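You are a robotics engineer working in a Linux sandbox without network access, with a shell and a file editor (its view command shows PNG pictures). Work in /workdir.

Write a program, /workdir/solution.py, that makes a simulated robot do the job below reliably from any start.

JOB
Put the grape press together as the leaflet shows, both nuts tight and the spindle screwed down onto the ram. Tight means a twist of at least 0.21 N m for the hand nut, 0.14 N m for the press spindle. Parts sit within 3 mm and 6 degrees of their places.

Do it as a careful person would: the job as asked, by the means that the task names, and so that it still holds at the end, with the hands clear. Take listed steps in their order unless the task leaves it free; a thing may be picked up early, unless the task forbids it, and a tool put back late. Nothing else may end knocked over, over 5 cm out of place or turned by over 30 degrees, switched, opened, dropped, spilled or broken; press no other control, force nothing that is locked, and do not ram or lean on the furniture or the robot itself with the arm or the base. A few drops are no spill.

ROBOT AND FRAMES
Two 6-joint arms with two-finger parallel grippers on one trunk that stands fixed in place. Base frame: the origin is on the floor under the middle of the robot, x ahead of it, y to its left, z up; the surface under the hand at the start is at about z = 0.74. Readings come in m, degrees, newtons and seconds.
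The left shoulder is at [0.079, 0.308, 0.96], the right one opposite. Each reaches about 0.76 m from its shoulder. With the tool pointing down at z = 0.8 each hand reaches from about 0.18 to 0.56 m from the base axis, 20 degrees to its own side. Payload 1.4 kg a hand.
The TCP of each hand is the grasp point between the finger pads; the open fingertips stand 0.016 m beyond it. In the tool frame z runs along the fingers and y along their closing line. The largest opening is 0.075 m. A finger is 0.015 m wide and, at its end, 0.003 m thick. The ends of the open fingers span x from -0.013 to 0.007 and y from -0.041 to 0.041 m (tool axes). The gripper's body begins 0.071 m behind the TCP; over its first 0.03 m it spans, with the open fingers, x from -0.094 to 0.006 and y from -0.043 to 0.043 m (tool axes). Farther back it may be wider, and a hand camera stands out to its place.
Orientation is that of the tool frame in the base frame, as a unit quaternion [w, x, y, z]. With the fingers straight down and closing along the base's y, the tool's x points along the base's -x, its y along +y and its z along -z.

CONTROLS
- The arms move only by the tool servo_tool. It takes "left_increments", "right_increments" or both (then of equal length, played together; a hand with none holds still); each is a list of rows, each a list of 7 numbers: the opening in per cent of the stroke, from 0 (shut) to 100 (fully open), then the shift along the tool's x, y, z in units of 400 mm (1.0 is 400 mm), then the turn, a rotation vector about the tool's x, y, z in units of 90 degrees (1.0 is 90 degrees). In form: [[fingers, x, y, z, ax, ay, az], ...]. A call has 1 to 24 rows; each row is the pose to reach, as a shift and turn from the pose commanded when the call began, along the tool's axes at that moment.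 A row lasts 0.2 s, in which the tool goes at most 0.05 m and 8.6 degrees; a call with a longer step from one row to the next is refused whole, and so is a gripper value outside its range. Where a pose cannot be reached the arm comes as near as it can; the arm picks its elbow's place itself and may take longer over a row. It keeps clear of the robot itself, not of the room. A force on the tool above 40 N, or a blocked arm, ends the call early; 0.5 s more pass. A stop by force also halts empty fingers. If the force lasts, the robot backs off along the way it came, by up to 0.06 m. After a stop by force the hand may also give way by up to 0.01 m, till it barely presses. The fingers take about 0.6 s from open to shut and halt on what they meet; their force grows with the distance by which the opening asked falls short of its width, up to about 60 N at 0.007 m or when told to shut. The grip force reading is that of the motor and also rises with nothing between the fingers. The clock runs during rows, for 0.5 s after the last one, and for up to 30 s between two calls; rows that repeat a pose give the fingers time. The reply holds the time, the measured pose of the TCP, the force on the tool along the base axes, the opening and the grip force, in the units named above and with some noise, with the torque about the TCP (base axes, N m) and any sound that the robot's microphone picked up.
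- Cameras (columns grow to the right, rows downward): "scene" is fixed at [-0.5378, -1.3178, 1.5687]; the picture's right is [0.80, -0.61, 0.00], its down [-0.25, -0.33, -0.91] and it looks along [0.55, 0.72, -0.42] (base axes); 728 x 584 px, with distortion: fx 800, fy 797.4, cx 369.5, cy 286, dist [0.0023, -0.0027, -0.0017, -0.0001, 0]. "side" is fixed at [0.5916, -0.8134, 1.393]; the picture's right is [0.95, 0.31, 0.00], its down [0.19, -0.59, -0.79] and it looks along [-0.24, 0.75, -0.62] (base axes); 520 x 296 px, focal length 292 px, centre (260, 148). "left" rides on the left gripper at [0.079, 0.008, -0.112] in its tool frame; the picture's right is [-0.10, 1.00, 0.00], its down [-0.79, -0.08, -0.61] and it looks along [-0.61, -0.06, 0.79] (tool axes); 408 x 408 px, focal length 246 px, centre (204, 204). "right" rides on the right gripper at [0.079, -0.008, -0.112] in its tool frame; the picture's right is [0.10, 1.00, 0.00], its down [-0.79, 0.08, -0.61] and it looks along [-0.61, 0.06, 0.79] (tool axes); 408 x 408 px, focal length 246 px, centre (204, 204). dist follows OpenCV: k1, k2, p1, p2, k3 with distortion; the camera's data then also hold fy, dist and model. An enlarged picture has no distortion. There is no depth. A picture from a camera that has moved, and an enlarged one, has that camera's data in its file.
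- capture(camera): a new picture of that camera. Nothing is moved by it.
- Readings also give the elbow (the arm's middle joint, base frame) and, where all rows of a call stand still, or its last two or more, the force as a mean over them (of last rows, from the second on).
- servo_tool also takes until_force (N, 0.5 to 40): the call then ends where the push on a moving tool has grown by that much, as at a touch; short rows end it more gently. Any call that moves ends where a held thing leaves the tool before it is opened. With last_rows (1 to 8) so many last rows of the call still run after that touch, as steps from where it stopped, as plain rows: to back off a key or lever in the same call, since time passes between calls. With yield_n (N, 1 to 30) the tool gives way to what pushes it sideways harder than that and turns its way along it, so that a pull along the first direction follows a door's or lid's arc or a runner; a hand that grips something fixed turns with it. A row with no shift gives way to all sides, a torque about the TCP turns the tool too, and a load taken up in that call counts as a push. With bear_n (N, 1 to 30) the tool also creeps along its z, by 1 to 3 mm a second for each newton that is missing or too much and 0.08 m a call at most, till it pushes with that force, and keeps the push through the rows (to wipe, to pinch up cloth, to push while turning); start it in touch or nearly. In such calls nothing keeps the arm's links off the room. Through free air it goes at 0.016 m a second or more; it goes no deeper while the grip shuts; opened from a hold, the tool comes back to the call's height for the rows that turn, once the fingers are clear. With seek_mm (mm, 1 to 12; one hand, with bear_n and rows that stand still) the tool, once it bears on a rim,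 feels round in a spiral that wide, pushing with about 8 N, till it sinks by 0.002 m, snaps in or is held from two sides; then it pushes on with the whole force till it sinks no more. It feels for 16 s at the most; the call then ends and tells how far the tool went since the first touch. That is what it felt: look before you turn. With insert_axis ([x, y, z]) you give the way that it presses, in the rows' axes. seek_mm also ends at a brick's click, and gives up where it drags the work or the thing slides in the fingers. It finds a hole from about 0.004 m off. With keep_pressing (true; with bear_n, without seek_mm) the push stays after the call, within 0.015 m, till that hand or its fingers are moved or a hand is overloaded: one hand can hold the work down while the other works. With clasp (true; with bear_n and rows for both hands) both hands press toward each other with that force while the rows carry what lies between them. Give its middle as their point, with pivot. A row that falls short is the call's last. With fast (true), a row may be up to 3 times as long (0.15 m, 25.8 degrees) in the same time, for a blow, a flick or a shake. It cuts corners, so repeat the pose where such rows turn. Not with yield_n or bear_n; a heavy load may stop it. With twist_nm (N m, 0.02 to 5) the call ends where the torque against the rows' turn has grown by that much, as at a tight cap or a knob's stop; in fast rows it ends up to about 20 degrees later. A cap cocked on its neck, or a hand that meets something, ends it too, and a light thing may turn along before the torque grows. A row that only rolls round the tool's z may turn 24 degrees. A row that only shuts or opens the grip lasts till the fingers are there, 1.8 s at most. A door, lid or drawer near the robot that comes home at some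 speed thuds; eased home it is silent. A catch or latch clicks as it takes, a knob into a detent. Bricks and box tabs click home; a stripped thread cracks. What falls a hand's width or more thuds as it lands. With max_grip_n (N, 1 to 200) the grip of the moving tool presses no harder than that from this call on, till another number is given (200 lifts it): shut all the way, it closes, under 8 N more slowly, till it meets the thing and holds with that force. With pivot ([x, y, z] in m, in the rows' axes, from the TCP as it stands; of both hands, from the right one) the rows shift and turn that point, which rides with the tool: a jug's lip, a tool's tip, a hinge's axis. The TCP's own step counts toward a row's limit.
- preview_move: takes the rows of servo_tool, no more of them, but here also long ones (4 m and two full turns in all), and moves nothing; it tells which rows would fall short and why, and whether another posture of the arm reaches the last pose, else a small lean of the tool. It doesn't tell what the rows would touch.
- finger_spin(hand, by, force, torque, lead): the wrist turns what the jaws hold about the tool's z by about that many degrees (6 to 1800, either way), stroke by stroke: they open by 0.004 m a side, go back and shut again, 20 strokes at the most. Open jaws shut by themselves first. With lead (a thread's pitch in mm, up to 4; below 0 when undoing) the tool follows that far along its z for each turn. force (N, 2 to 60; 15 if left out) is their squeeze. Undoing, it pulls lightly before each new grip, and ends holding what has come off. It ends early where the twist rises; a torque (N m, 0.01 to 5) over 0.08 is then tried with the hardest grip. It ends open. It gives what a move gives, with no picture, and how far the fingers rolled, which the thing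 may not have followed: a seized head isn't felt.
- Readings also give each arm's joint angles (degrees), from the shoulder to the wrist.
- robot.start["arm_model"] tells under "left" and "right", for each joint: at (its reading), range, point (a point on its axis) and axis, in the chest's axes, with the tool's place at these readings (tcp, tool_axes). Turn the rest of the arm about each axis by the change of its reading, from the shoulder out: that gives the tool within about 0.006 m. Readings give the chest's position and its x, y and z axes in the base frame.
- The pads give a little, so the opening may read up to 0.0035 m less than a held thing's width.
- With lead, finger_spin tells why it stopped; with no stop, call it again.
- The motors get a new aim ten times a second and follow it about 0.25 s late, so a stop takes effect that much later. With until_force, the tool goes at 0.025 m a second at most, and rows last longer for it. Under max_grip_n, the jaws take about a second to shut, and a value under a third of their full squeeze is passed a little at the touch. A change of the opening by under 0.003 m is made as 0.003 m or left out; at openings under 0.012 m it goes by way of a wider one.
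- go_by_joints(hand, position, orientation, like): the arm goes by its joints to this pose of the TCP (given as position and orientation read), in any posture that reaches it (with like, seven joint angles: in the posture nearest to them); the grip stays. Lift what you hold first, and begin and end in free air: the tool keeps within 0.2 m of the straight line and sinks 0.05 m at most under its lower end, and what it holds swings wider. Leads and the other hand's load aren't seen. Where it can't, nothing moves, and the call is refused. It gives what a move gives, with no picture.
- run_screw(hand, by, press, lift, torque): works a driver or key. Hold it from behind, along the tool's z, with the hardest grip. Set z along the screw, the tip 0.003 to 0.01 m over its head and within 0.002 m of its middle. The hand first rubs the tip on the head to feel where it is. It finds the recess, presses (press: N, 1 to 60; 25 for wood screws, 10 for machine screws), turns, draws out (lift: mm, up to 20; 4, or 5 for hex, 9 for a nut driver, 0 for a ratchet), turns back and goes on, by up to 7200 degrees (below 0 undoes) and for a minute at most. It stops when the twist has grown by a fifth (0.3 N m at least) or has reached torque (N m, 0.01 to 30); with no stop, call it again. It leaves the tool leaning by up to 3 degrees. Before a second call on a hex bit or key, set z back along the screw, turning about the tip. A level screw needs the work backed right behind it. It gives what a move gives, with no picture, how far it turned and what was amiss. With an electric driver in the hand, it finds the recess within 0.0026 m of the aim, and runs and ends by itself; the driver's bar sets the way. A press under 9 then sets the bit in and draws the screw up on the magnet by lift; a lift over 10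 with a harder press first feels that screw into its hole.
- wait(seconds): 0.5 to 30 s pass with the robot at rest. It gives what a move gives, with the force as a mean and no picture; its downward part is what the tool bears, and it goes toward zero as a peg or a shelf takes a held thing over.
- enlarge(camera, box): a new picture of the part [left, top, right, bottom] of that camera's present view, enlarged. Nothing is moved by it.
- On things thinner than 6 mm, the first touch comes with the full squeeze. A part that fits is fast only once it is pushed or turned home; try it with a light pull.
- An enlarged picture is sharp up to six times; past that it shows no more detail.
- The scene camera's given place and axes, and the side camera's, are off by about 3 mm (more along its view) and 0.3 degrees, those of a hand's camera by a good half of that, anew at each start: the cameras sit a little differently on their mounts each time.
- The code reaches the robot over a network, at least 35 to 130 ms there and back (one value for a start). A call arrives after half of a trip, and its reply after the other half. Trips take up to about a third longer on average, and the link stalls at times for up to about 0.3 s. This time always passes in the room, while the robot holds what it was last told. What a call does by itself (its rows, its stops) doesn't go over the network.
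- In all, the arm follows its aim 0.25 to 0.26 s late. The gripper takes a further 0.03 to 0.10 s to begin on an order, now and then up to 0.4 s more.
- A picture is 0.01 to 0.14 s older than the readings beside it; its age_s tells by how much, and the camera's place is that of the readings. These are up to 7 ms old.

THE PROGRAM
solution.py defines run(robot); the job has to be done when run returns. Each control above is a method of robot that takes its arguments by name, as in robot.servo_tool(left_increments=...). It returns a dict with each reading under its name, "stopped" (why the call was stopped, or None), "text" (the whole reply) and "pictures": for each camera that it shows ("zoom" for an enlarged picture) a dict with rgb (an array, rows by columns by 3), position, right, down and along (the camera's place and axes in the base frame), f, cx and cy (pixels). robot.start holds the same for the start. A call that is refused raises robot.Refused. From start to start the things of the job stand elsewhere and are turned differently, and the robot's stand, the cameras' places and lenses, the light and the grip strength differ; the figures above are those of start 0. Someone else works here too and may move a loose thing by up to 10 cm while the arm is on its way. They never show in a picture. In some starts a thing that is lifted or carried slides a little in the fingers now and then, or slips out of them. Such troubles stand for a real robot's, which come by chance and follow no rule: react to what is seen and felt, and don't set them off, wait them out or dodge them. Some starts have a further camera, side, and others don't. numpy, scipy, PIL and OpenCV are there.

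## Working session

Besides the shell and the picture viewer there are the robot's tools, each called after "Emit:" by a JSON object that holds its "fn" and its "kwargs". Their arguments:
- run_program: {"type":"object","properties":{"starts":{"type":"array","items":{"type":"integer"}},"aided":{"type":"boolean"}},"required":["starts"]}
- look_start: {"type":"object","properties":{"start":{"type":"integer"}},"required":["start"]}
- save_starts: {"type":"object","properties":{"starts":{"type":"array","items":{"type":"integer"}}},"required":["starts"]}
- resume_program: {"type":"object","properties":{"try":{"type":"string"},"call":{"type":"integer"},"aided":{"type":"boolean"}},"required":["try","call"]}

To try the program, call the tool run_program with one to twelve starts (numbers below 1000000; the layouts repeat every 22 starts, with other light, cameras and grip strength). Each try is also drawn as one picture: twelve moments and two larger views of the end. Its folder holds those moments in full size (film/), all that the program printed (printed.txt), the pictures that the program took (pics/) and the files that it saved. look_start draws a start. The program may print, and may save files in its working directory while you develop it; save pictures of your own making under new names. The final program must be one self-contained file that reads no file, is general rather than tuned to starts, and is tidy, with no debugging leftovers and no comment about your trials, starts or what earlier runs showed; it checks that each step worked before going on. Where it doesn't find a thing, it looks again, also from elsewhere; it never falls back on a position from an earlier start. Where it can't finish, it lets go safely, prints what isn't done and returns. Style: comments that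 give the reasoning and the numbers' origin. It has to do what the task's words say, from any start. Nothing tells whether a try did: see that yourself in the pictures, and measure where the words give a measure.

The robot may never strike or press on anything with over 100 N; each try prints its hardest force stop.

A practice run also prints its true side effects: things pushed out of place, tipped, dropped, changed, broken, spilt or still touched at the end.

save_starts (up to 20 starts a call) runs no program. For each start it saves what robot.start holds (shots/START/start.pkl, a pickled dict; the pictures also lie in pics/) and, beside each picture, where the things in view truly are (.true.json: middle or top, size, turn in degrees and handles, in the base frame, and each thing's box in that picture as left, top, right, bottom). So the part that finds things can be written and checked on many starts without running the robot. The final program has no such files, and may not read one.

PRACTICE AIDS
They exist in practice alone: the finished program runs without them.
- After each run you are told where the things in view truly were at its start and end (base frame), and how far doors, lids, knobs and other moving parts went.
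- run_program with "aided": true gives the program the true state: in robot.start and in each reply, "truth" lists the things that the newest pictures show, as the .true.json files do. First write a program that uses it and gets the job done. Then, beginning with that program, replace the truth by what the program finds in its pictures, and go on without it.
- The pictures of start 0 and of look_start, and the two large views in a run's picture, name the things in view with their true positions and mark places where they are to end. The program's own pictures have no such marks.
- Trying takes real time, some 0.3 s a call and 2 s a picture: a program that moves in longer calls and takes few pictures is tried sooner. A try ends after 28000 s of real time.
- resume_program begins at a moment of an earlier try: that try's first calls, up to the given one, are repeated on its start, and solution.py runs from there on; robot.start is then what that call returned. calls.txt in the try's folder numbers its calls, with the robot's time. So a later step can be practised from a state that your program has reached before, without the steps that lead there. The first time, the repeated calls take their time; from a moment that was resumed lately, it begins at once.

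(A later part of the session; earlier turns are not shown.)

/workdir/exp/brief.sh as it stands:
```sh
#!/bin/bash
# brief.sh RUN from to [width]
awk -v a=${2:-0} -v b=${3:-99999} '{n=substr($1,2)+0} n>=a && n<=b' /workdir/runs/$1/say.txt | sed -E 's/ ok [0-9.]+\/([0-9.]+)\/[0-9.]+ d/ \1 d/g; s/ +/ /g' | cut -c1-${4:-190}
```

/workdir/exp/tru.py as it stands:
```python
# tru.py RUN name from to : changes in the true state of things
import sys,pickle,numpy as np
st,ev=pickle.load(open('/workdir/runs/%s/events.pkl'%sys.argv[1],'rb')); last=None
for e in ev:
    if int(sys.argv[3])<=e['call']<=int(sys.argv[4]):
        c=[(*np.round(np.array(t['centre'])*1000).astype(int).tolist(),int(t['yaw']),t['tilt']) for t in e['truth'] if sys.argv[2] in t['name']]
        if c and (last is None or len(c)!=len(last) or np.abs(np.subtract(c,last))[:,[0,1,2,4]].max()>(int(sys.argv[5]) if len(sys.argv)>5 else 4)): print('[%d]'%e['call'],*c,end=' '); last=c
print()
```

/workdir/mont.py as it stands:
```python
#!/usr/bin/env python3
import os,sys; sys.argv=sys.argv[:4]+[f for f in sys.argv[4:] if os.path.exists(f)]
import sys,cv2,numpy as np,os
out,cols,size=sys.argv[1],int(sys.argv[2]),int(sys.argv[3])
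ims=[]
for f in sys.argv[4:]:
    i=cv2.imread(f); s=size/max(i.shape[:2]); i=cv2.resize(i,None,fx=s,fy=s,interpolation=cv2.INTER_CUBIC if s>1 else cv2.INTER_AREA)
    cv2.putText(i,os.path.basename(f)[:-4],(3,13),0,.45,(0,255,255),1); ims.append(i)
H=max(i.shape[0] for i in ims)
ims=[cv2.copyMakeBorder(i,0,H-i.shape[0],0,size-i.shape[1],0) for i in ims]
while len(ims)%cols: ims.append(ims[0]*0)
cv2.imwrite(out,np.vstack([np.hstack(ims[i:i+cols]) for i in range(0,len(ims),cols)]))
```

```bash
cd /workdir && exp/brief.sh 037_start26 280 352 200 | tail -70; ls runs/037_start26/*.pkl | tail -20
```

```text
[297] SURVEY missing []
[297] GOAL staple
[297] SURVEY missing []
[297] PICK left staple at [560.6 -39.3 742.7] cost 2.0 t=797
[300] travel 3 (-0.5 2.5 -0.4|0.2 0.2 0.3)
[302] study stap 0.87 d7.5, z:stap 0.79 d0.5 tilt90
[302] TROUBLE something has been moved
[304] SURVEY missing []
[304] GOAL staple
[304] SURVEY missing []
[304] PICK ASIDE staple for staple
[308] travel 3 (1.6 1.0 -0.8|-0.1 -0.1 -0.0)
[308] PICK right staple at [544.8 -33. 745.4] cost 6.3 t=886
[310] travel 2 (1.2 1.1 0.3|0.0 -0.2 -0.4)
[312] study stap 0.91 d0.4, z:stap 1.00 d0.2 tilt90
[313] settle (-0.4 -0.4 -0.2|-0.1 -0.2 -0.0) 0 (-0.4 -0.4 -0.2|-0.1 -0.2 -0.0)
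[315] study stap 0.99 d0.2, z:stap 1.00 d0.2 tilt90
[315] settle (-0.9 0.2 -0.5|-0.1 -0.2 0.1) 0 (-0.9 0.2 -0.5|-0.1 -0.2 0.1)
[319] settle (-0.7 1.7 -1.0|0.2 0.0 0.1) 3 (-0.1 0.2 0.3|0.0 0.1 0.2)
[323] LOSE staple [564. -39.7 736.1]
[324] study stap 0.98 d6.8, stap GONE 0.41/0.41/0.71 d0.0, z:stap 0.97 d0.5 tilt91
[324] held (6.1 0.9 22.4|159.5 49.7 -58.4) open 34.5 tilt 21
[324] PUT right staple None [526.4 -27.7 745.8] t=908
[324] TROUBLE no room for the hand at the staple
[326] SURVEY missing ['staple']
[326] GOAL staple
[326] PUT right staple None [526.4 -27.7 745.8] t=914
[326] TROUBLE no room for the hand at the staple
[328] SURVEY missing ['staple']
[328] GOAL staple
[328] PUT right staple None [526.4 -27.7 745.8] t=943
[328] TROUBLE no room for the hand at the staple
[330] SURVEY missing ['staple']
[330] GOAL staple
[330] PUT right staple None [526.4 -27.7 745.8] t=974
[330] TROUBLE no room for the hand at the staple
[332] SURVEY missing ['staple']
[332] GOAL staple
[332] PUT right staple None [526.4 -27.7 745.8] t=1004
[332] TROUBLE no room for the hand at the staple
[334] SURVEY missing ['staple']
[334] GOAL staple
[334] PUT right staple None [526.4 -27.7 745.8] t=1032
[334] TROUBLE no room for the hand at the staple
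[336] SURVEY missing ['staple']
[336] GOAL staple
[336] PUT right staple None [526.4 -27.7 745.8] t=1059
[336] TROUBLE no room for the hand at the staple
[338] SURVEY missing ['staple']
[338] GOAL staple
[338] PUT right staple None [526.4 -27.7 745.8] t=1088
[338] TROUBLE no room for the hand at the staple
[340] SURVEY missing ['staple']
[340] GOAL staple
[340] PUT right staple None [526.4 -27.7 745.8] t=1115
[340] TROUBLE no room for the hand at the staple
[342] SURVEY missing ['staple']
[342] GOAL staple
[342] PUT right staple None [526.4 -27.7 745.8] t=1143
[342] TROUBLE no room for the hand at the staple
[344] SURVEY missing ['staple']
[344] GOAL staple
[344] PUT right staple None [526.4 -27.7 745.8] t=1172
[344] TROUBLE no room for the hand at the staple
[344] PUT right staple None [526.4 -27.7 745.8] t=1172
[344] TROUBLE no room for the hand at the staple
[346] PUT right staple None [526.4 -27.7 745.8] t=1203
[346] TROUBLE no room for the hand at the staple
[348] PUT right staple None [526.4 -27.7 745.8] t=1208
[348] TROUBLE no room for the hand at the staple
runs/037_start26/job0101.pkl
runs/037_start26/job0128.pkl
runs/037_start26/job0151.pkl
runs/037_start26/job0162.pkl
runs/037_start26/job0226.pkl
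runs/037_start26/job0282.pkl
runs/037_start26/job0287.pkl
runs/037_start26/job0297.pkl
runs/037_start26/job0304.pkl
runs/037_start26/job0326.pkl
runs/037_start26/job0328.pkl
runs/037_start26/job0330.pkl
runs/037_start26/job0332.pkl
runs/037_start26/job0334.pkl
runs/037_start26/job0336.pkl
runs/037_start26/job0338.pkl
runs/037_start26/job0340.pkl
runs/037_start26/job0342.pkl
runs/037_start26/job0344.pkl
runs/037_start26/log.pkl
```

```bash
cd /workdir && cat src/g_world.py
```

```text
# ---------------------------------------------------------------------------
# The world: finding the things and keeping track of them
# ---------------------------------------------------------------------------
ARM_REACH = 0.80        # nothing of the job lies farther from both shoulders
HALF_TURN = turn(Z * math.pi)
# Pressed onto its seat, a part slides by 1 to 3 mm as the soft wrist gives way, and one with a small foot
# tips. Where that matters, it is let go this many mm above the seat.
HOVER = 1.2


def along_own(pose, doubt, axes):
    """A covariance given along other axes and about their origin, told along the pose's own."""
    A = adjoint(inv(pose) @ axes)
    return A @ doubt @ A.T


def touch(shape):
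    """How near a fallen part has to seem to something to count as touching it."""
    return np.clip(shape.radius / 4, 5 * MM, 9 * MM)


class Thing(Frame):
    def __init__(self, belief, kind):
        super().__init__(belief, None, UPRIGHT, np.zeros((6, 6)))
        self.kind, self.shape = kind, kind.shape
        self.found = False      # and not lost since
        self.socket = None      # the place that it sits in, unless that is the bare table
        self.home = None        # the place that it was last taken from
        self.lost_at = None     # where it was when it got lost, until it is picked up
        self.strayed = False    # whether it has ever got lost
        self.perched = False    # whether it has fallen on or against something, and so may lie at any slant
        self.misses = 0         # how often it wasn't where it had been seen, since it was last in a hand
        self.taken = None       # the Grip that it was meant to be taken with
        self.setbacks = []      # the hands, Grips and spots with which taking or putting it has failed

    @property
    def middle(self):
        return apply(self.pose, self.shape.middle)

    @property
    def known(self):
        return self.found and self.root.found

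    @property
    def root(self):
        """The thing at the bottom of those that it sits on."""
        return self.parent.root if isinstance(self.parent, Thing) else self

    @property
    def held(self):
        return self.known and isinstance(self.parent, Hand)

    @property
    def place(self):
        """Where it is, as a Socket with the way out of it."""
        if self.socket:
            return Socket(self.parent, self.kind, inv(self.parent.pose) @ self.kind.stance(self.pose),
                          self.socket.stops / MM, self.socket.guided)
        wobble = next((wobble for rest, wobble in self.kind.layings if min(rest[2, 2], self.pose[2, 2]) > 0.98), 0)
        return Socket(None, self.kind, self.kind.stance(self.pose), wobble=wobble)

    @property
    def grip(self):
        """The Grip that it is truly held in, with a round thing's roll taken out."""
        pose = inv(self.local)
        roll = math.atan2(pose[0, 1], pose[1, 1]) * self.kind.round
        return Grip(turn(Z * roll) @ pose, self.parent.arm.opening, square=self.taken)

    def play(self, mm, degrees):
        """The covariance of sliding so far: any way in the fingers, else across the table, but for a part that fell."""
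        if not self.held:
            fallen = 0.4 * self.perched
            mm, degrees = np.array([1, 1, fallen]) * mm, np.array([fallen, fallen, 1]) * degrees
        return along_own(self.pose, spread(mm, degrees), shift(*self.middle))


def over(depth):
    """The stops for a part that a rod or hole takes over `depth` mm above its seat."""
    return (0, depth + 11, 2.5), (0, depth + 3, 0.8)


class Socket:
    """A place for a kind of part: on the press, in a holder or, with no owner, on the table.

    `stops` are the points on the way in at which to look and correct: mm along its x, mm upward, and how
    near the part has to be there. A `guided` part is led by a rod or hole from the last stop on.
    """

    def __init__(self, owner, kind, local, stops=((0, 25, 6), (0, 6, 2.5)), guided=False, wobble=0):
        self.owner, self.kind, self.local, self.guided, self.wobble = owner, kind, local, guided, wobble
        self.stops = np.array([*stops, *[(0, HOVER, 1.2)] * (wobble == TOTTERS)]) * MM
        self.start = self       # where the fingers leave the part

    @property
    def hovers(self):
        return self.stops[-1, 1] < 2 * HOVER * MM

    @property
    def pose(self):
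        return self.owner.pose @ self.local if self.owner else self.local

    @property
    def way(self):
        """The stops as shifts in the base frame."""
        return self.stops[:, :2] @ (self.pose[:3, [0, 2]].T if self.owner else np.array([X, Z]))

    def miss(self, thing):
        """The step from this place to the thing, leaving out turns that make no difference."""
        step = min((step_to(self.pose @ S, thing.pose) for S in self.kind.turns), key=lambda s: norm(s[3:]))
        step[5] *= not self.kind.round
        return step

    def near(self, thing):
        """Whether the thing stands on this seat, so that it only has to be shifted a little."""
        miss = self.miss(thing)
        return self.hovers and norm(miss[:2]) < 7 * MM and miss[2] < 4 * MM and norm(miss[3:5]) < 4 * DEG


class Camera(Frame):
    def __init__(self, belief, hand, picture):
        self.given = inv(hand.arm.read) @ camera_pose(picture)
        super().__init__(belief, hand, self.given, spread(2, 0.25))
        self.name, self.whole = hand.arm.side, View.of(picture)
        # The gripper's body, low in the middle of the picture, is a neutral grey.
        height, width = picture["rgb"].shape[:2]
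        body = picture["rgb"][3 * height // 4:, 3 * width // 8:5 * width // 8].mean(axis=(0, 1))
        self.balance = body.mean() / body

    def shows(self, tools, points):
        """The share of the points that lie in the picture's upper half, clear of the gripper, for a stack of tool poses."""
        seen_at = np.linalg.inv(tools @ self.local)[..., :3, :] @ np.c_[points, np.ones(len(points))].T
        pixels = self.whole.project(seen_at.swapaxes(-1, -2))
        return (self.whole.inside(pixels) & (pixels[..., 1] < self.whole.centre[1])).mean(axis=-1)


class World:
    def __init__(self, robot):
        self.robot, self.belief = robot, Belief()
        self.hands = [Hand(self.belief, Arm(robot, side)) for side in ("left", "right")]
        self.cameras = {hand: Camera(self.belief, hand, robot.start["pictures"][hand.arm.side]) for hand in self.hands}
        self.things = [Thing(self.belief, kind) for kind in KINDS for _ in range(kind.count)]
        self.trunk = trunk_shape(), shift(*robot.start["chest position"])
        self.leads = []         # spots that are worth a look for what is missing
        self.strays = []        # the kinds of the things that have got lost, until they have been looked for
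        self.trodden = []       # points on which things have stood, so the table is there
        self.thorough = False   # whether things are looked for that may have fallen
        self.lenient = False    # whether a poorer likeness will do, since no better one is to be found
        holder, stand = self.one(HOLDER), self.one(TUBE_STAND)
        self.racks = [Socket(stand, TUBE, shift(0, y * MM, PEG_FOOT * MM), over(PEG_TOP - PEG_FOOT), True)
                      for y in (-PEG_Y, PEG_Y)]
        self.racks += [Socket(holder, STAPLE, shift(x * MM, 0, (HOLDER_TOP - LEG) * MM), over(LEG), True)
                       for x in STAPLE_HOLES]
        self.racks += [Socket(holder, SPINDLE, shift(SPINDLE_HOLE * MM, 0, 0), over(HOLDER_TOP), True)]
        self.sockets = list(self.racks)     # and the places in the press that have been worked on

    def all(self, kind):
        return [thing for thing in self.things if thing.kind is kind]

    def one(self, kind):
        return self.all(kind)[0]

    def known(self, but=()):
        return [thing for thing in self.things if thing.known and thing not in but]

    def loose(self, but=()):
        """The parts that lie about."""
        return [thing for thing in self.known(but) if thing.kind.mass and thing.parent is None]

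    def doubt(self, frame, other):
        """How far off the one may be, sideways, as seen from the other."""
        return math.sqrt(np.linalg.eigvalsh(self.belief.doubt_between(frame, other)[:3, :3])[-1])

    def sitter(self, socket):
        return next((thing for thing in self.known() if thing.socket is socket), None)

    def grasp(self, hand, thing, grip):
        """The pads bring a part to their middle and square it up; along them it stays where it was."""
        error = min((step_to(thing.place.pose @ S @ grip.pose, hand.pose) for S in thing.kind.turns), key=norm)
        squared = error * [0, 1, 0, 1, 0, 1]
        self.trodden.append(apply(thing.pose, thing.shape.skin))
        thing.home, thing.taken = thing.socket or thing.place, grip
        thing.lost_at, thing.perched, thing.misses = None, False, 0
        self.belief.attach(thing, hand)
        thing.local, thing.socket = moved(UPRIGHT, squared) @ thing.local, None
        doubt = spread(1, (2.5, 2, 2.5)) + np.outer(squared, squared) / 3
        self.belief.loosen(thing, along_own(thing.pose, doubt, hand.pose))
        hand.arm.carry(thing.kind.mass, apply(thing.local, thing.shape.middle))

    def release(self, thing, place):
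        self.belief.attach(thing, place.owner)
        thing.socket = place if place.owner else None
        self.belief.loosen(thing, spread(1.5, 1.5))

    def bed(self, thing, place):
        """A part that seems to lie on its seat lies flat on it. That leaves the pictures only two axes to tell."""
        miss = place.miss(thing) * [0, 0, 1, 1, 1, 0]
        if place.owner and abs(miss[2]) < 5 * MM and norm(miss[3:]) < 5 * DEG:
            weight = np.diag([0, 0, 1, 1, 1, 0]) @ np.linalg.inv(spread(0.4, 0.5))
            self.belief.fuse(thing, place.owner, moved(thing.local, -miss), weight)

    def lose(self, thing):
        self.leads.append(thing.middle)
        self.strays.append(thing.kind)
        self.thorough = thing.strayed = True
        thing.misses += not thing.held
        if thing.held:
            # A part that slips out tells nothing against the place that it was bound for.
            del thing.setbacks[-1:]
        if thing.lost_at is None and thing.kind.mass:
            thing.lost_at = thing.middle
        self.belief.attach(thing, None)
        thing.found, thing.socket = False, None

    # --- pictures

    def picture(self, camera, points=None):
        """A new View: the whole picture, or enlarged to the given points in the base frame."""
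        if points is None:
            picture = self.robot.capture(camera=camera.name)["pictures"][camera.name]
        else:
            whole, points = camera.whole, apply(inv(camera.pose), points)
            pixels = np.clip(whole.project(points), 0, whole.size)
            low, high = pixels.min(axis=0), pixels.max(axis=0)
            least = max(1 / 6, whole.focal / max(points[:, 2].mean(), 0.1) / FINEST)
            size = np.floor(whole.size * np.clip(((high - low) / whole.size).max(), least, 1))
            corner = np.round(np.clip((low + high - size) / 2, 0, whole.size - size))
            box = [int(v) for v in (*corner, *(corner + size))]
            picture = self.robot.enlarge(camera=camera.name, box=box)["pictures"]["zoom"]
        # The camera's place has more digits than the hand's reading.
        arm = camera.parent.arm
        arm.read = camera_pose(picture) @ inv(camera.given)
        arm.q = arm.joints(arm.read)
        for hand in self.hands:
            hand.age()
        return View.of(picture, camera.balance)

    def robot_balls(self, camera):
        """The balls of both arms in a camera's frame, without those round the camera itself."""
        centres, radii = map(np.concatenate, zip(*(hand.arm.balls(hand.q, hand.arm.opening) for hand in self.hands)))
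        centres = apply(inv(camera.pose), centres)
        ahead = centres[:, 2] > radii + 0.012
        return centres[ahead], radii[ahead] + 0.8 * MM

    def cover(self, camera, shape, pose, but):
        """A test of which points (camera's frame) on a shape are hidden by the robot or by other things."""
        middle, to_camera = apply(pose, shape.middle), inv(camera.pose)

        def in_the_way(centres, radii):
            along = np.clip(centres @ middle / (middle @ middle), 0, 1)
            return lengths(centres - along[..., None] * middle) < radii + shape.radius + 0.03

        centres, radii = self.robot_balls(camera)
        near = in_the_way(centres, radii)
        centres, radii = centres[near], radii[near]
        solids = [(thing.shape, to_camera @ thing.pose) for thing in self.things
                  if thing is not but and (thing.known or (thing.found and thing.root is but))]
        solids = [(s, inv(T)) for s, T in solids if in_the_way(apply(T, s.middle), s.extent)]
        solids.append((self.trunk[0], inv(to_camera @ self.trunk[1])))

        def hidden(points):
            along = np.clip(points @ centres.T / (points ** 2).sum(axis=1)[:, None], 0, 1)
            covered = (lengths(centres - along[..., None] * points[:, None]) < radii).any(axis=1)
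            for solid, T in solids:
                covered |= solid.hides(apply(T, points), T[:3, 3])
            return covered
        return hidden

    def behind_trunk(self, hand, tools, point):
        """Whether the robot's trunk hides a point from the hand's camera, for a pose of the tool or a stack of them."""
        eyes = (tools @ self.cameras[hand].local)[..., None, :3, 3]
        sight = point + np.linspace(0.1, 0.95, 12)[:, None] * (eyes - point)
        return self.trunk[0].distance(apply(inv(self.trunk[1]), sight)).min(axis=-1) < 5 * MM

    def in_sight(self, hand, tool, thing):
        """Whether, from this pose of the tool, the things round about leave most of a thing free to be seen."""
        points, eye = apply(thing.pose, thing.shape.skin[:30]), (tool @ self.cameras[hand].local)[:3, 3]
        hidden = np.zeros(len(points), bool)
        for other in self.known():
            if other.root is not thing.root and norm(other.middle - eye) < norm(thing.middle - eye) + other.shape.extent:
                hidden |= other.shape.hides(apply(inv(other.pose), points), apply(inv(other.pose), eye))
        return hidden.mean() < 0.3 and not self.behind_trunk(hand, tool, thing.middle)

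    def fit(self, view, camera, thing, extra=0, near=None):
        """The best Fit of a thing, searched for as widely as it is in doubt and by `extra` more, or just `near` a pose."""
        guess, shape = inv(camera.pose) @ thing.pose, thing.shape
        doubt = self.belief.doubt_between(thing, camera) + extra
        start, reach = (guess, None) if near is None else (near, 1.5 * MM)
        hidden = self.cover(camera, shape, start, thing)
        if thing.kind is DISH and view.focal / norm(start[:3, 3]) > 800:     # its holes are then 3 pixels wide
< truncated lines 292-344 >
...(apply(T, points), T[:3, 3]) for s, T in solids] + [points[:, 2] < 0], axis=0))
        if fit.support > 0.7 and fit.share > 0.7:
            self.take(fit, hand, camera)

    def look(self, hand, things=(), closely=None):
        """Measures all that the hand's camera shows, then `things` again, enlarged to the points `closely`.

        Returns those of them that were seen. Loose things that are plainly gone are forgotten.
        """
        camera = self.cameras[hand]
        view = self.picture(camera)
        if not any(thing.held for thing in self.things):
            self.see_fingers(view, camera)
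        seen = set()
        for thing in self.known():
            # The same view errs the same way again, so older pictures mustn't outweigh the newest.
            self.belief.loosen(thing, thing.play(0.2, 0.2) if thing.held else thing.play(0.1, 0.03))
            found = self.track(view, camera, thing)
            seen |= {thing} if found else set()
            if found is False and not thing.held and not thing.socket:
                self.lose(thing)
        if closely is not None:
            view = self.picture(camera, closely)
            seen |= {thing for thing in things if thing.known and self.track(view, camera, thing)}
            for thing in things:
                if thing.kind is NUT and thing.known and thing.strayed and not thing.socket:
                    self.check_side(view, camera, thing, thing in seen)
        return seen

    def check_side(self, view, camera, nut, seen):
        """A nut that has fallen is easily taken the wrong way round. If it was, that is put right, and is Trouble."""
        pose, before = inv(camera.pose) @ nut.pose, nut.local
        facing = unit(inv(pose)[:3, 3])[2]
        flipped = before @ turn(X * math.pi, Z * (NUT_COLLAR + 5.5) * MM)      # about the middle of its lobes
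        if abs(facing) < 0.53:
            # From the side, the collar shows in the outline.
            support = self.fit(view, camera, nut, spread(1.5, 3)).support
            nut.local = flipped
            wrong = self.fit(view, camera, nut, spread(1.5, 3)).support > max(support + 0.12, 0.7)
        else:
            # Black on black, it shows only as relief: the shade bends by 0.1 or more from mm to mm, on the top by 0.05 at most.
            face = Z * (NUT_HEIGHT if facing > 0 else NUT_COLLAR)
            rays = np.array([[face + r * radial(angle) for r in range(6, 13)] for angle in range(0, 360, 3)]) * MM
            pixels = np.round(view.project(apply(pose, rays))).astype(int)
            wrong = seen and view.inside(pixels).all()
            if wrong:
                shades = view.tones.mean(axis=2)[pixels[..., 1], pixels[..., 0]].reshape(24, 5, -1).mean(axis=1)
                wrong = (np.median(np.abs(np.diff(shades, 2)).max(axis=1)) > 0.075) == (facing > 0)
        nut.local = flipped if wrong else before
        if wrong:
            self.belief.loosen(nut, spread(2.5, 4))
            raise Trouble("the nut lies the other way round")

    # --- searching

    def clashes(self, kind, pose, camera):
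        """Whether a thing at this pose would lie inside a known one, or mostly behind them."""
        points, eye = apply(pose, kind.shape.spots[:80]), camera.pose[:3, 3]
        inside, behind = np.zeros((2, len(points)), bool)
        for other in self.known():
            T = inv(other.pose)
            if norm(other.middle - pose[:3, 3]) < other.shape.extent + 2 * kind.shape.radius + 0.2:
                inside |= other.shape.distance(apply(T, points)) < 1.5 * MM
                behind |= other.shape.hides(apply(T, points), apply(T, eye))
        return inside.mean() > 0.15 or behind.mean() > 0.6

    def likely(self, view, camera, kind, cells, pitch):
        """Those of the cells (base frame) that the picture shows with some of the kind's colour.

        With each comes a reduced picture in which the kind is small, and the reach in it of half a pitch.
        """
        middles, radius = apply(inv(camera.pose), cells), kind.shape.radius
        scales = view.focal / np.maximum(middles[:, 2], 1e-3)
        shown = view.inside(view.project(middles), -scales[:, None] * pitch / 2)
        shown &= (middles[:, 2] > 0.12) & (lengths(middles) < 0.8)
        for cell, middle, scale in zip(cells[shown], middles[shown], scales[shown]):
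            level = view.reduced(radius * scale / 26)
            scale *= level.focal / view.focal
            reach = min(math.ceil(0.62 * pitch * scale), WIDEST_SCAN)
            near = int(reach + 0.7 * radius * scale)
            x, y = np.maximum(np.round(level.project(middle)).astype(int) - near, 0)
            around = level.layers[:, y:y + 2 * near, x:x + 2 * near]
            cue = around[SLANTS + kind.stuff] * (around[:SLANTS].max(axis=0) > 0.3 if kind.stuff >= PALE else 1)
            if cue.sum() > 0.08 * (radius * scale) ** 2:
                yield cell, level, reach

    def propose(self, view, camera, kind, shape):
        """Poses on the table at which the picture suggests a thing of this kind and shape, the likeliest first."""
        to_camera, eye = inv(camera.pose), camera.pose[:3, 3]
        pitch = max(0.04, 0.6 * shape.radius)
        poses = kind.lying(12 if shape.radius > 0.04 else 20, kind.rests + kind.falls * self.thorough)
        height = apply(poses[0], shape.middle)[2]
        cells = np.array([(x, y, height) for x in np.arange(-0.4, 0.95, pitch) for y in np.arange(-1.1, 1.1, pitch)])
        away = np.min([lengths((cells - hand.arm.base)[:, :2]) for hand in self.hands], axis=0)
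        found = [(*match(level, shape, to_camera @ shift(*cell * (X + Y)) @ pose, reach), pose) for cell, level, reach in
                 self.likely(view, camera, kind, cells[away < ARM_REACH + shape.extent / 2], pitch) for pose in poses
                 if kind is not LEAFLET or unit(eye - cell) @ pose[:3, 2] > 0.25]      # edge on, its drawing is just a line
        proposals = []
        for score, guess, pose in sorted(found, key=lambda entry: -entry[0])[:80]:
            middle, ray = apply(pose, shape.middle), apply(camera.pose @ guess, shape.middle) - eye
            pose = shift(*(eye + ray * (middle - eye)[2] / ray[2] - middle)) @ pose
            again = any(norm(gap(pose, other) * [1, 1, 1, 0.1, 0.1, 0.1]) < 0.012 for other in proposals)
            if score > 0.4 and len(proposals) < 8 and not again and not self.clashes(kind, pose, camera):
                proposals.append(pose)
        return proposals

    def headroom(self, points, table=TABLE):
        """How far points are from the table and from the things on it."""
        return np.min([points[..., 2] - table] + [thing.shape.distance(apply(inv(thing.pose), points))
                                                  for thing in self.known() if not thing.held], axis=0)

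    def leans(self, shape, pose):
        """Whether a shape touches anything but the table."""
        return self.headroom(apply(pose, shape.skin), 0).min() < touch(shape)

    def perch(self, shape, pose, eye):
        """The pose, slid along the line of sight to where the shape comes to rest on something; None if that is far."""
        sight = apply(pose, shape.middle) - eye
        slides = np.linspace(-0.2, 0.2, 33)[:, None] * sight
        # Its slant is known only roughly, so a few points may dip in.
        free = (self.headroom(apply(pose, shape.skin[:70]) + slides[:, None]) < 0).mean(axis=1) < 0.04
        stops = np.flatnonzero(free[:-1] & ~free[1:])
        return shift(*slides[stops[np.abs(stops - 16).argmin()]]) @ pose if len(stops) else None

    def propped(self, shape, pose):
        """Whether a shape would stay as it lies: its middle has to be amid the points at which it touches."""
        points, middle = apply(pose, shape.skin), apply(pose, shape.middle)
        touching = points[self.headroom(points) < touch(shape), :2].astype(np.float32)
        return (len(touching) > 2 and (self.lenient or self.leans(shape, pose))
                and cv2.pointPolygonTest(cv2.convexHull(touching), middle[:2].tolist(), True) > -1.3 * touch(shape))

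    def propose_fallen(self, view, camera, thing):
        """Poses, at any slant, in which a lost part may lie on or against other things."""
        shape, to_camera, eye = thing.shape, inv(camera.pose), camera.pose[:3, 3]
        pitch = max(0.04, 0.6 * shape.radius)
        steps = np.arange(-0.2, 0.21, pitch)
        cells = np.array([(x, y, TABLE + z) for x in thing.lost_at[0] + steps for y in thing.lost_at[1] + steps
                          for z in (0.025, 0.065, 0.105, 0.145)])
        near = np.any([other.shape.distance(apply(inv(other.pose), cells)) < shape.radius for other in self.known()], axis=0)
        found = [(*match(level, shape, to_camera @ shift(*cell) @ pose, reach), level) for cell, level, reach in
                 self.likely(view, camera, thing.kind, cells[near], pitch) for pose in thing.kind.tumbles]
        tried, proposals = [], []
        for _, guess, level in sorted(found, key=lambda entry: -entry[0])[:400]:
            if len(tried) < 60 and all(norm(gap(guess, other) * [1, 1, 0.2, 0.1, 0.1, 0.1]) > 0.012 for other in tried):
                tried.append(guess)
                score, guess = climb(level, shape, guess)
                pose = self.perch(shape, camera.pose @ guess, eye)
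                if pose is not None and not self.clashes(thing.kind, pose, camera) and self.propped(shape, pose):
                    proposals.append((match(level, shape, to_camera @ pose, 2)[0], pose))
        return [pose for _, pose in sorted(proposals, key=lambda entry: -entry[0])[:10]]

    def suppose(self, thing, pose, socket=None, mm=8, degrees=4):
        """Starts the thing's estimate afresh, in a socket or on the table, free to have slid and turned so far."""
        owner = socket and socket.owner
        thing.socket = socket
        thing.perched = thing.lost_at is not None and not socket and (self.lenient or self.leans(thing.shape, pose))
        self.belief.restart(thing, owner, inv(owner.pose) @ pose if owner else pose, spread(0.3, 0.3))
        rolling = spread(0, Z * 20 * thing.kind.round)
        self.belief.loosen(thing, rolling + (spread(1, 1) if socket else thing.play(mm, degrees)))

    def search(self, hand):
        """Looks in the hand's picture for the things that are missing."""
        camera = self.cameras[hand]
        view = self.picture(camera)
        for centre, radius in zip(*self.robot_balls(camera)):
            cv2.circle(view.blind, np.round(view.project(centre)).astype(int).tolist(),
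                       int(view.focal * radius / centre[2]) + 2, 1.0, -1)
        for kind in KINDS:
            missing = [thing for thing in self.all(kind) if not thing.found]
            # A tube on its peg looks like one on the table farther off, so its stand has to be known first.
            if not missing or (kind is TUBE and not self.one(TUBE_STAND).known):
                continue
            options = [(s.pose, s) for s in self.sockets if s.kind is kind and s.owner.known and not self.sitter(s)]
            if kind is TUBE and not self.thorough:
                self.leads += [pose[:3, 3] for pose, _ in options[:1]]
            for shape in [kind.shape] * (kind is not TUBE or self.thorough) + [LADEN_STAND] * (kind is TUBE_STAND):
                options += [(pose, None) for pose in self.propose(view, camera, kind, shape)]
            if missing[0].lost_at is not None:
                options += [(pose, None) for pose in self.propose_fallen(view, camera, missing[0])]
            hints, glimpses = [], []
            for pose, socket in options:
                self.suppose(missing[0], pose, socket)
                fit = self.fit(view, camera, missing[0])
                # A corner of one white block looks like a corner of the other.
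                whole = fit.share > (0.85 if kind in (HOLDER, TUBE_STAND) else 0.5)
                if whole and fit.support > 0.65 and fit.colour > 0.6:
                    hints.append((fit, pose, socket))
                elif fit.share > 0.35 and fit.sure:
                    glimpses.append((fit.merit, apply(pose, kind.shape.middle)))
            hints.sort(key=lambda hint: -hint[0].merit)
            while hints and missing:
                first = hints[0][0].pose
                rivals = [hint for hint in hints if norm(np.cross(unit(apply(first, kind.shape.middle)),
                                                                  apply(hint[0].pose, kind.shape.middle))) < 0.03]
                hints = [hint for hint in hints if not any(hint is rival for rival in rivals)]
                if self.clashes(kind, camera.pose @ first, camera):
                    continue
                if self.confirm(missing[0], camera, rivals):
                    missing.pop(0)
            if missing and glimpses:
                self.leads.append(max(glimpses, key=lambda glimpse: glimpse[0])[1])

    def confirm(self, thing, camera, rivals):
        """Accepts the best of rival readings of one spot, if an enlarged picture bears it out."""
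        corners = apply(camera.pose @ rivals[0][0].pose, thing.shape.skin)
        view = self.picture(camera, np.vstack([corners + 0.006, corners - 0.006]))
        closer = []
        for fit, pose, socket in rivals[:5]:
            self.suppose(thing, pose, socket)
            closer.append((self.fit(view, camera, thing, near=fit.pose), pose, socket))
        fit, pose, socket = max(closer, key=lambda hint: hint[0].merit + 0.1 * bool(hint[2]))
        if thing.kind in (PAN, HOLDER):
            # Only a spout or some holes tell these from their half turn.
            self.suppose(thing, pose @ HALF_TURN)
            turned = self.fit(view, camera, thing, near=fit.pose @ HALF_TURN)
            if abs(turned.support - fit.support) < 0.03:
                return False
            fit, pose = (turned, pose @ HALF_TURN) if turned.support > fit.support else (fit, pose)
        # Look-alikes reach a support of 0.8 at the most, and 0.7 for the kinds whose dark or mirroring edges show poorly.
        needed = min((0.72 if thing.kind in (PAN, TUBE, NUT, SPINDLE) else 0.83) + 0.03 * thing.misses, 0.86)
        thing.found = (fit.support > needed and fit.colour > 0.77) or (self.lenient and fit.support > 0.72 and fit.colour > 0.68)
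        # Glare or a shadow may change the colour of a whole face, but not an outline as clear as this.
        thing.found |= fit.support > 0.92 and fit.ends > 0.8 and rivals[0][0].colour > 0.7
        # Any grey strut has a tube's sides, but not its ends.
        thing.found &= thing.kind is not TUBE or bool(socket) or fit.ends > 0.45
        if thing.found:
            self.suppose(thing, pose, socket, 50, 20)
            self.take(fit, thing, camera)
        elif fit.support > (0.62 if rivals[0][0].sure else 0.68) and fit.colour > 0.8:
            self.leads.append(apply(pose, thing.shape.middle))
        return thing.found
```

```bash
cd /workdir && cat src/e_kinds.py; exp/brief.sh 037_start26 225 297 170 | grep -vE "settle|travel" | tail -40; python3 exp/tru.py 037_start26 staple 0 350 | tail -30
```

```text
# ---------------------------------------------------------------------------
# The kinds of things: how they lie on the table, and where the fingers can take them
# ---------------------------------------------------------------------------
TABLE = 0.74
UPRIGHT = np.eye(4)
TOTTERS, TOPPLES = 9, 30    # the wobbles of a pose that may fall over, and of one that is sure to
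LEANS = range(-50, 71, 10)
LEVEL = [side * lean for side in (-1, 1) for lean in range(50, 141, 15)]     # for a round part that lies on its side


def tipped(axis, degrees, height):
    """A way to lie: tipped about an axis, with the origin that many mm over the table."""
    return shift(0, 0, height * MM) @ turn(axis * degrees * DEG)


class Grip:
    """A pose of the tool in a part's frame, with the part's width there. The fingertips go `bite` mm past the spot."""

    def __init__(self, pose, width, cost=0.0, square=None, bite=0):
        self.pose, self.width, self.cost, self.square, self.bite = pose, width, cost, square or self, bite

    @cached_property
    def makeshifts(self):
        """The same grip a little askew or shallower, for tight spots. Shutting the fingers squares the part up."""
        grips = []
        # At the end of the arm's reach, a degree of lean decides.
        angles = [(tip, 0, 0) for tip in range(-5, 5)] + list(itertools.product((0, 5), (0, -12, 12, -22, 22), (0, -15, 15, -30, 30)))
        for (tip, cant, twist), back in itertools.product(angles, (0, 2.5, 5)):
            askew = turn(Z * twist * DEG) @ turn(np.array([cant, -tip, 0]) * DEG, Z * 8 * MM)
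            # Canted, one of the fingers falls short.
            bite = self.bite - back - abs(cant) * DEG * self.width / MM / 4
            grips.append(Grip(self.pose @ askew @ shift(0, 0, -back * MM), self.width + (abs(cant) + abs(twist) / 2) / 8 * MM,
                              self.cost + (abs(cant) + abs(twist)) / 8 + back / 4 + 4 * ramp(bite, 3.5, -1), self, bite))
        return grips


def grips(point, yaw, leans, depth, width, cost=0.0):
    """Grips with the pads on either side of `point` (mm), which lies `depth` beyond the TCP.

    The tool leans about its closing line, which gains reach. Leaning backward costs more: it puts the
    fingers between the camera and the part's lower end.
    """
    return [Grip(placed(*np.array(point) * MM, yaw * DEG) @ turn(Y * (180 - lean) * DEG) @ shift(0, 0, -depth * MM),
                 width * MM, cost + min(abs(lean), 90) * (0.01 if lean > 0 else 0.04), bite=FINGER[0, 0] - depth) for lean in leans]


class Kind:
    """`period` is the turn about its z (degrees) after which it looks the same; 0 for a smooth round thing.

    `rests` are the ways it usually lies, `falls` those after a fall. It may be set down in the first few of
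    them, at the costs given in `wobbles`. Set down in one of the `slants`, it falls over the right way up.
    `mass` (kg) is reckoned from how far it makes the arm sag.
    """

    def __init__(self, name, shape, count, period, mass=0.0, rests=(UPRIGHT,), falls=(), grips=(), wobbles=(0,), slants=()):
        self.name, self.shape, self.count, self.period, self.mass = name, shape, count, period, mass
        self.rests, self.falls, self.grips = list(rests), list(falls), grips
        self.layings = [*zip(self.rests + self.falls, wobbles), *((slant, TOPPLES) for slant in slants)]
        self.round = period < 90
        self.turns = spins(2, np.arange(0, 360, 15 if self.round else period) * DEG)    # all as good as each other
        self.stuff = int(np.bincount(shape.stuff, TELLING[shape.stuff]).argmax())

    def lying(self, step, rests):
        """Its poses on the table, `step` degrees apart, each with its middle over the origin."""
        poses = []
        for rest in rests:
            standing = abs(rest[2, 2]) > 0.99
            yaws = np.arange(0, max(self.period, 1) if standing else 360, step)
            rolls = (0, self.period / 2) if self.round and self.period and not standing else (0,)
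            for yaw, roll in itertools.product(yaws, rolls):
                pose = turn(Z * yaw * DEG) @ rest @ turn(Z * roll * DEG)
                poses.append(shift(*-apply(pose, self.shape.middle)[:2], TABLE) @ pose)
        return poses

    @cached_property
    def tumbles(self):
        """Its poses at any slant, some 22 degrees apart, each with its middle at the origin."""
        poses = []
        for tilt in np.linspace(0, math.pi, 9):
            for yaw in np.linspace(0, math.tau, max(1, round(16 * math.sin(tilt))), endpoint=False):
                rolls = [0] if self.round else np.arange(0, self.period, 22.5) * DEG
                poses += [turn(Z * yaw) @ turn(Y * tilt) @ turn(Z * roll) @ shift(*-self.shape.middle) for roll in rolls]
        return poses

    def stance(self, pose):
        """The pose with a round thing's roll taken out, so that its y lies level."""
        if not self.round:
            return pose
        axis, T = pose[:3, 2], pose.copy()
        T[:3, 1] = unit(np.cross(axis, X) if abs(axis[2]) > 0.9 else np.cross(Z, axis))
        T[:3, 0] = np.cross(T[:3, 1], axis)
        return T


# The grips keep the fingertips 3 mm or more over what the part stands on, at any lean.
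PAN = Kind("pan", pan_shape(), 1, 360,
           grips=[g for x in (-ROD_X, ROD_X) for yaw in range(0, 360, 20) for g in grips((x, 0, 65), yaw, (50, 60), 0, 10)])
LEAFLET = Kind("leaflet", leaflet_shape(), 1, 360, rests=[tipped(X, 60, 5)])
HOLDER = Kind("parts holder", holder_shape(), 1, 360)
TUBE_STAND = Kind("spacer holder", tube_stand_shape(), 1, 180)
LADEN_STAND = tube_stand_shape(laden=True)      # white on a pale table, it is easier to spot by its tubes
DISH = Kind("strainer dish", dish_shape(), 1, 0, 0.06,
            grips=[g for y in (-53.5, 53.5) for g in grips((0, y, 13), 0, LEANS[4:], 10, 3)])
SIEVE = sieve_shape()
HALF = Kind("basket half", half_shape(), 2, 360, 0.17, falls=[tipped(Y, 90, 66.3), tipped(Y, -90, -1.4)], wobbles=(0, 2, 2),
            # The more upright the tool, the farther back along the curved wall its pads come to bear.
            grips=[g for stave in range(-60, 61, 20) for side in (-1, 1) for lean in LEANS[4:11]
                   for g in grips(61 * radial(stave) + Z * 75, stave + side * min(96.5 - lean / 5, 96), [lean], 4, 8, abs(stave) / 60)]
            + [g for y in (-71, 71) for yaw in (0, 180) for g in grips((EYE_X, y, 72), yaw, LEANS[6:], 6, 29, 4)]
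            # For a half that lies down: an end stave by its free edge, or a stave by the very end of it.
            + [g for end in (-1, 1) for side, leans in ((-end, (-60, -90, -120)), (end, (90, 120)))
               for g in grips(61.7 * radial(80 * end) + Z * 38, 80 * end - 90 * side, leans, 9, 8, 2)]
            + [g for stave in (-60, -40, 40, 60) for side in (-90, 90) for z, lean in ((81, 60), (4, -120))
               for g in grips(61.7 * radial(stave) + Z * z, stave + side, [lean], 6, 8, 2)])
STAPLE = Kind("staple", staple_shape(), 2, 180, 0.03, [UPRIGHT, tipped(X, 90, 6)],
              [tipped(X, 180, 37.9), tipped(Y, 90, 15.9)], wobbles=(TOTTERS, 0.5),
              grips=grips((0, 0, 31.5), 90, range(-30, 31, 10), 9.5, 32) + grips((0, 0, 34), 0, LEANS, 10, 12, 0.5)
              + [g for side in (-1, 1) for g in grips((0, -2.5 * side, 31.5), 90, side * np.arange(40, 131, 10), 11, 32)]
              + [g for side in (-1, 1) for g in grips((0, -2.5 * side, 28), 90, side * np.array([130, 140, 150]), 11, 32, 1)]
              + grips((0, 0, 37.7), 0, LEANS[5:], 10, 12, 1.5))
RAM = Kind("ram", ram_shape(), 1, 0, 0.12, falls=[tipped(Y, 111, 50.8)], wobbles=(0, 1),
           grips=grips((0, 0, 88), 0, LEANS, 4, 30) + grips((0, 0, 85), 0, LEVEL, 6, 30, 2))
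TUBE = Kind("spacer tube", tube_shape(), 2, 0, 0.05, falls=[tipped(Y, 90, 9.5)], wobbles=(1, 2),
            grips=grips((0, 0, 100), 0, LEANS, 4, 19) + grips((0, 0, 80), 0, LEANS, 4, 19, 0.7)
            + grips((0, 0, 85), 0, LEVEL, 10, 19, 2))
BAR = Kind("crossbar", bar_shape(), 1, 180, 0.2, falls=[tipped(X, 90, 15)], slants=[tipped(X, 42, 10)],
           grips=[g for x in (0, -20, 20, -40, 40, -60, 60) for g in grips((x, 0, 15), 0, LEANS[1:10], 5, 30, abs(x) / 15)]
           + [Grip(tipped(X, -90, 0) @ g.pose, g.width, g.cost, bite=g.bite)        # for when it lies on its side
              for x in (0, -30, 30) for g in grips((x, -11, 8), 0, LEANS[3:10], 9, 22, abs(x) / 15)])
NUT = Kind("nut", nut_shape(), 2, 45, 0.02, falls=[tipped(Y, 90, 16), tipped(X, 180, NUT_HEIGHT)], wobbles=(0, 3),
           grips=grips((0, 0, 11.5), 0, LEANS, 10, 31) + grips((0, 0, 9), 0, [*LEVEL, -170, -150, 150, 170], 11, 31, 2))
SPINDLE = Kind("spindle", spindle_shape(), 1, 60, 0.07, [tipped(Y, 73, 5), tipped(X, 180, SPINDLE_LENGTH), UPRIGHT],
               wobbles=(0, 3, TOTTERS), grips=grips((0, 0, 74.5), 0, range(-110, 131, 10), 6, 48)
               + [g for z in (25, 42) for side in (-1, 1) for g in grips((0, 0, z), 0, side * np.arange(50, 141, 10), 10, 11, 1)])
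# Large things first: once they are known, their pieces can't be taken for small ones.
KINDS = PAN, LEAFLET, HALF, RAM, BAR, HOLDER, DISH, TUBE_STAND, TUBE, SPINDLE, NUT, STAPLE
[230] study half 0.97 d0.6, z:half 0.99 d0.2 tilt90
[235] study half 0.98 d0.6, z:half 0.98 d0.3 tilt90
[241] study half 0.99 d2.4, z:half 1.00 d0.1 tilt90
[241] held (-4.0 0.8 -1.0|0.0 0.8 -1.4) open 6.7 tilt 42
[241] PUT left basket half pan [371.4 21.6 752.8] t=643
[248] study pan no 0.01/1.00/0.68 d0.0, half 0.98 d0.2, z:pan 0.95 d0.7, z:half 0.97 d0.0 miss(4.2 -4.7 107.6|-0.1 0.3 0.4) err[-1.9 1.4 -2.1] t1
[251] study pan 1.00 d0.4, half 0.98 d0.1, z:pan 0.94 d0.2, z:half 0.98 d0.0 miss(11.0 1.8 96.4|0.5 0.0 0.1) err[-1.7 0.9 -2.1] t1
[254] study pan 0.93 d0.9, half 0.98 d0.1, z:pan 0.93 d0.1, z:half 0.99 d0.1 miss(13.8 -0.7 29.4|0.4 -0.2 -0.4) err[-0.9 0.8 -1. ] t0
[258] creep [ 0. 0. 12.5] 4 lag 0.1 (-0.3 -0.0 0.1|-0.0 0.2 -0.0)
[260] study pan 0.96 d0.8, half 0.98 d0.1, z:pan 0.93 d0.1, z:half 0.96 d0.1 miss(12.2 -2.3 13.6|-0.4 0.1 -0.3) err[-0.3 0.5 -1. ] t0
[265] creep [ -3.4 -11.5 0. ] 4 lag 0.6 (1.1 -1.0 1.8|-0.3 -0.4 0.1)
[267] study pan 0.95 d0.4, half 0.94 d0.1, z:pan 0.99 d0.0, z:half 0.99 d0.0 miss(0.7 0.3 15.5|0.1 -0.0 -0.2) err[-0.7 0.1 -1. ] t0
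[271] creep [ 0. 0. 13.3] 4 lag 0.5 (1.1 0.0 0.5|-0.2 -0.3 0.2)
[273] study pan no 0.10/0.80/0.51 d0.0, half 0.95 d0.1, z:pan 0.86 d0.6, z:half 0.97 d0.1 miss(-0.5 0.6 0.9|-0.1 -0.1 0.1) err[-0.6 0.1 -0.5] t0
[277] study pan 0.93 d0.8, half 0.93 d1.4, z:pan 0.92 d0.1, z:half 0.96 d0.9 miss(-0.6 0.9 0.1|-0.0 0.1 -0.0) err[-0.8 1.2 -0.5] t0
[278] SURVEY missing []
[282] study pan 0.93 d1.9, dish 1.00 d0.5, z:pan 0.91 d0.3, z:dish 1.00 d0.1 miss(-0.0 0.0 -0.2|0.1 0.3 0.0) err[ 0.2 0.4 -0.7] t0
[282] DISH False 0.0 0.7 0.7
[282] SURVEY missing []
[282] GOAL staple
[282] SURVEY missing []
[282] PICK left staple at [525.4 166.7 758.2] cost 0.2 t=697
[285] LOSE spindle [640.8 55.2 756.3]
[285] LOSE staple [525.4 166.7 758.2]
[286] study spin GONE 0.48/0.24/0.98 d0.0, stap GONE 1.00/0.64/0.72 d0.0 tilt90
[286] TROUBLE the staple isn't seen where it should be
[287] SURVEY missing ['spindle', 'staple']
[287] GOAL staple
[290] fallen spindle 15s (687, 42, 765, 44) (689, 38, 762, 48) (676, 67, 757, 73) true (673, 56, 757, 73)
[291] confirm spindle True 1.00/0.94/0.99 z 0.90/0.91 e0.82 [676. 68. 754.] tilt 72 [ 2.7 11.7 -2.6] 
[291] fallen staple 15s (556, -35, 760, 45) (553, -29, 764, 36) (553, -32, 763, 38) true (540, 144, 746, 90) (542, -41, 746, 90)
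[292] confirm staple True 1.00/0.99/0.99 z 0.87/0.99 e0.50 [552. -28. 760.] tilt 39 [ 9.7 13. 14.2] 
[292] SURVEY missing []
[292] PICK left staple at [553.3 -29.2 757.8] cost 1.5 t=724
[296] study stap 0.88 d17.0, z:stap 0.81 d2.5 tilt90
[296] TROUBLE something has been moved
[297] SURVEY missing []
[297] GOAL staple
[297] SURVEY missing []
[297] PICK left staple at [560.6 -39.3 742.7] cost 2.0 t=797
[4] (526, 157, 759, 179, 0) (520, -20, 759, -126, 0) [129] (526, 157, 759, 179, 0) (542, -41, 746, -109, 90) [186] (540, 144, 746, -155, 90) (542, -41, 746, -109, 90) [322] (540, 144, 746, -155, 90) (539, -43, 780, -109, 91) 
```

```bash
cd /workdir && ls runs/037_start26/ov0{29,30,31,32}*.jpg | tr '\n' ' '; python3 mont.py mine/m.png 4 400 runs/037_start26/ov0{292,295,296,301,302,311,312,323}.jpg; sed -n 288,346p src/g_world.py
```

```text
runs/037_start26/ov0291.jpg runs/037_start26/ov0292.jpg runs/037_start26/ov0295.jpg runs/037_start26/ov0296.jpg runs/037_start26/ov0301.jpg runs/037_start26/ov0302.jpg runs/037_start26/ov0311.jpg runs/037_start26/ov0312.jpg runs/037_start26/ov0314.jpg runs/037_start26/ov0315.jpg runs/037_start26/ov0323.jpg runs/037_start26/ov0324.jpg         doubt = self.belief.doubt_between(thing, camera) + extra
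        start, reach = (guess, None) if near is None else (near, 1.5 * MM)
        hidden = self.cover(camera, shape, start, thing)
        if thing.kind is DISH and view.focal / norm(start[:3, 3]) > 800:     # its holes are then 3 pixels wide
            return SieveFit(view, shape, guess, doubt, hidden, start)
        unrolled = np.diag([1, 1, 1, 1, 1, 0.01 if thing.kind.round else 1])
        lobed = thing.kind.round and thing.kind.period and doubt[5, 5] > (5 * DEG) ** 2
        rolls = np.arange(-2, 2) * thing.kind.period / 4 * DEG if lobed else [0]
        fits = [Fit(view, shape, guess, doubt, hidden, pose @ turn(Z * roll), reach)
                for pose, roll in itertools.product(variants(view, shape, start, unrolled @ doubt @ unrolled), rolls)]
        return max(fits, key=lambda fit: fit.merit)

    def take(self, fit, frame, camera):
        """Takes a Fit into the filter, unless it is too poor for what it claims. True if it was taken."""
        # Shapes and edges are true only to tenths of a mm, and less in depth.
        middle = shift(*fit.shape.middle)
        sight = (inv(middle) @ inv(fit.pose))[:3, 3]
        floor = spread(0.15, 0.15 + 0.02 / fit.shape.radius)
        floor[:3, :3] += np.outer(sight, sight) * (0.002 + 0.12 * MM / fit.shape.radius) ** 2
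        soften = np.linalg.inv(np.eye(6) + fit.weight @ along_own(UPRIGHT, floor, middle))
        weight = soften @ fit.weight
        step = step_to(inv(camera.pose) @ frame.pose, fit.pose)
        surprise = step @ np.linalg.solve(np.eye(6) + weight @ self.belief.doubt_between(frame, camera), weight) @ step
        if surprise > 25 and isinstance(frame, Thing):
            # Five times the doubt: either the fit is wrong, or the thing has moved and the arm mustn't be blamed for it.
            if norm(sight) > 0.3 and not (fit.sure and fit.share > 0.6):
                return False
            step = adjoint(inv(middle)) @ step
            self.belief.loosen(frame, frame.play(norm(step[:3]) / MM, norm(step[3:]) / DEG))
        self.belief.fuse(frame, camera, fit.pose, weight, soften @ fit.pull)
        return True

    def track(self, view, camera, thing):
        """Measures a thing in a picture. True if it was seen, False if it is plainly gone, else None."""
        points = apply(inv(camera.pose) @ thing.pose, thing.shape.skin)
        if not (view.inside(view.project(points)) & (points[:, 2] > 0.02)).any():
            return None
        fit = self.fit(view, camera, thing, spread(0.7, 0.5))
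        if thing.kind is DISH and not isinstance(fit, SieveFit):
            return None
        plain = fit.share > 0.6 or (thing.held and fit.share > 0.25)
        near = norm(points.mean(axis=0)) < 0.38
        if (plain and not fit.sure) or (near and fit.share > 0.25 and fit.support < 0.63):
            wider = self.fit(view, camera, thing, thing.play(6, 7) + spread(0.7, 0.5))
            fit = wider if wider.merit > fit.merit + 0.1 and wider.support > 0.85 else fit
        # A few scraps of outline are easily matched with the wrong edges.
        if fit.pixels > 50 and fit.support > 0.63 + 0.17 * ramp(fit.share, 0.45, 0.25) and fit.colour > (0.3 if fit.support > 0.9 else 0.55):
            return self.take(fit, thing, camera) or None
        return False if plain and near and fit.merit < 0.85 and fit.support < 0.63 else None

    def see_fingers(self, view, camera):
        """Finds how the camera truly sits on its hand, from the fingers in its picture."""
        hand, shape = camera.parent, fingers_shape(camera.parent.arm.opening)
        guess = inv(camera.local)
        solids = [(thing.shape, inv(thing.pose) @ camera.pose) for thing in self.known()]
        fit = Fit(view, shape, guess, self.belief.doubt_between(hand, camera) + spread(0.3, 0.1),
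                  lambda points: np.any([s.hides(apply(T, points), T[:3, 3]) for s, T in solids] + [points[:, 2] < 0], axis=0))
        if fit.support > 0.7 and fit.share > 0.7:
            self.take(fit, hand, camera)
```

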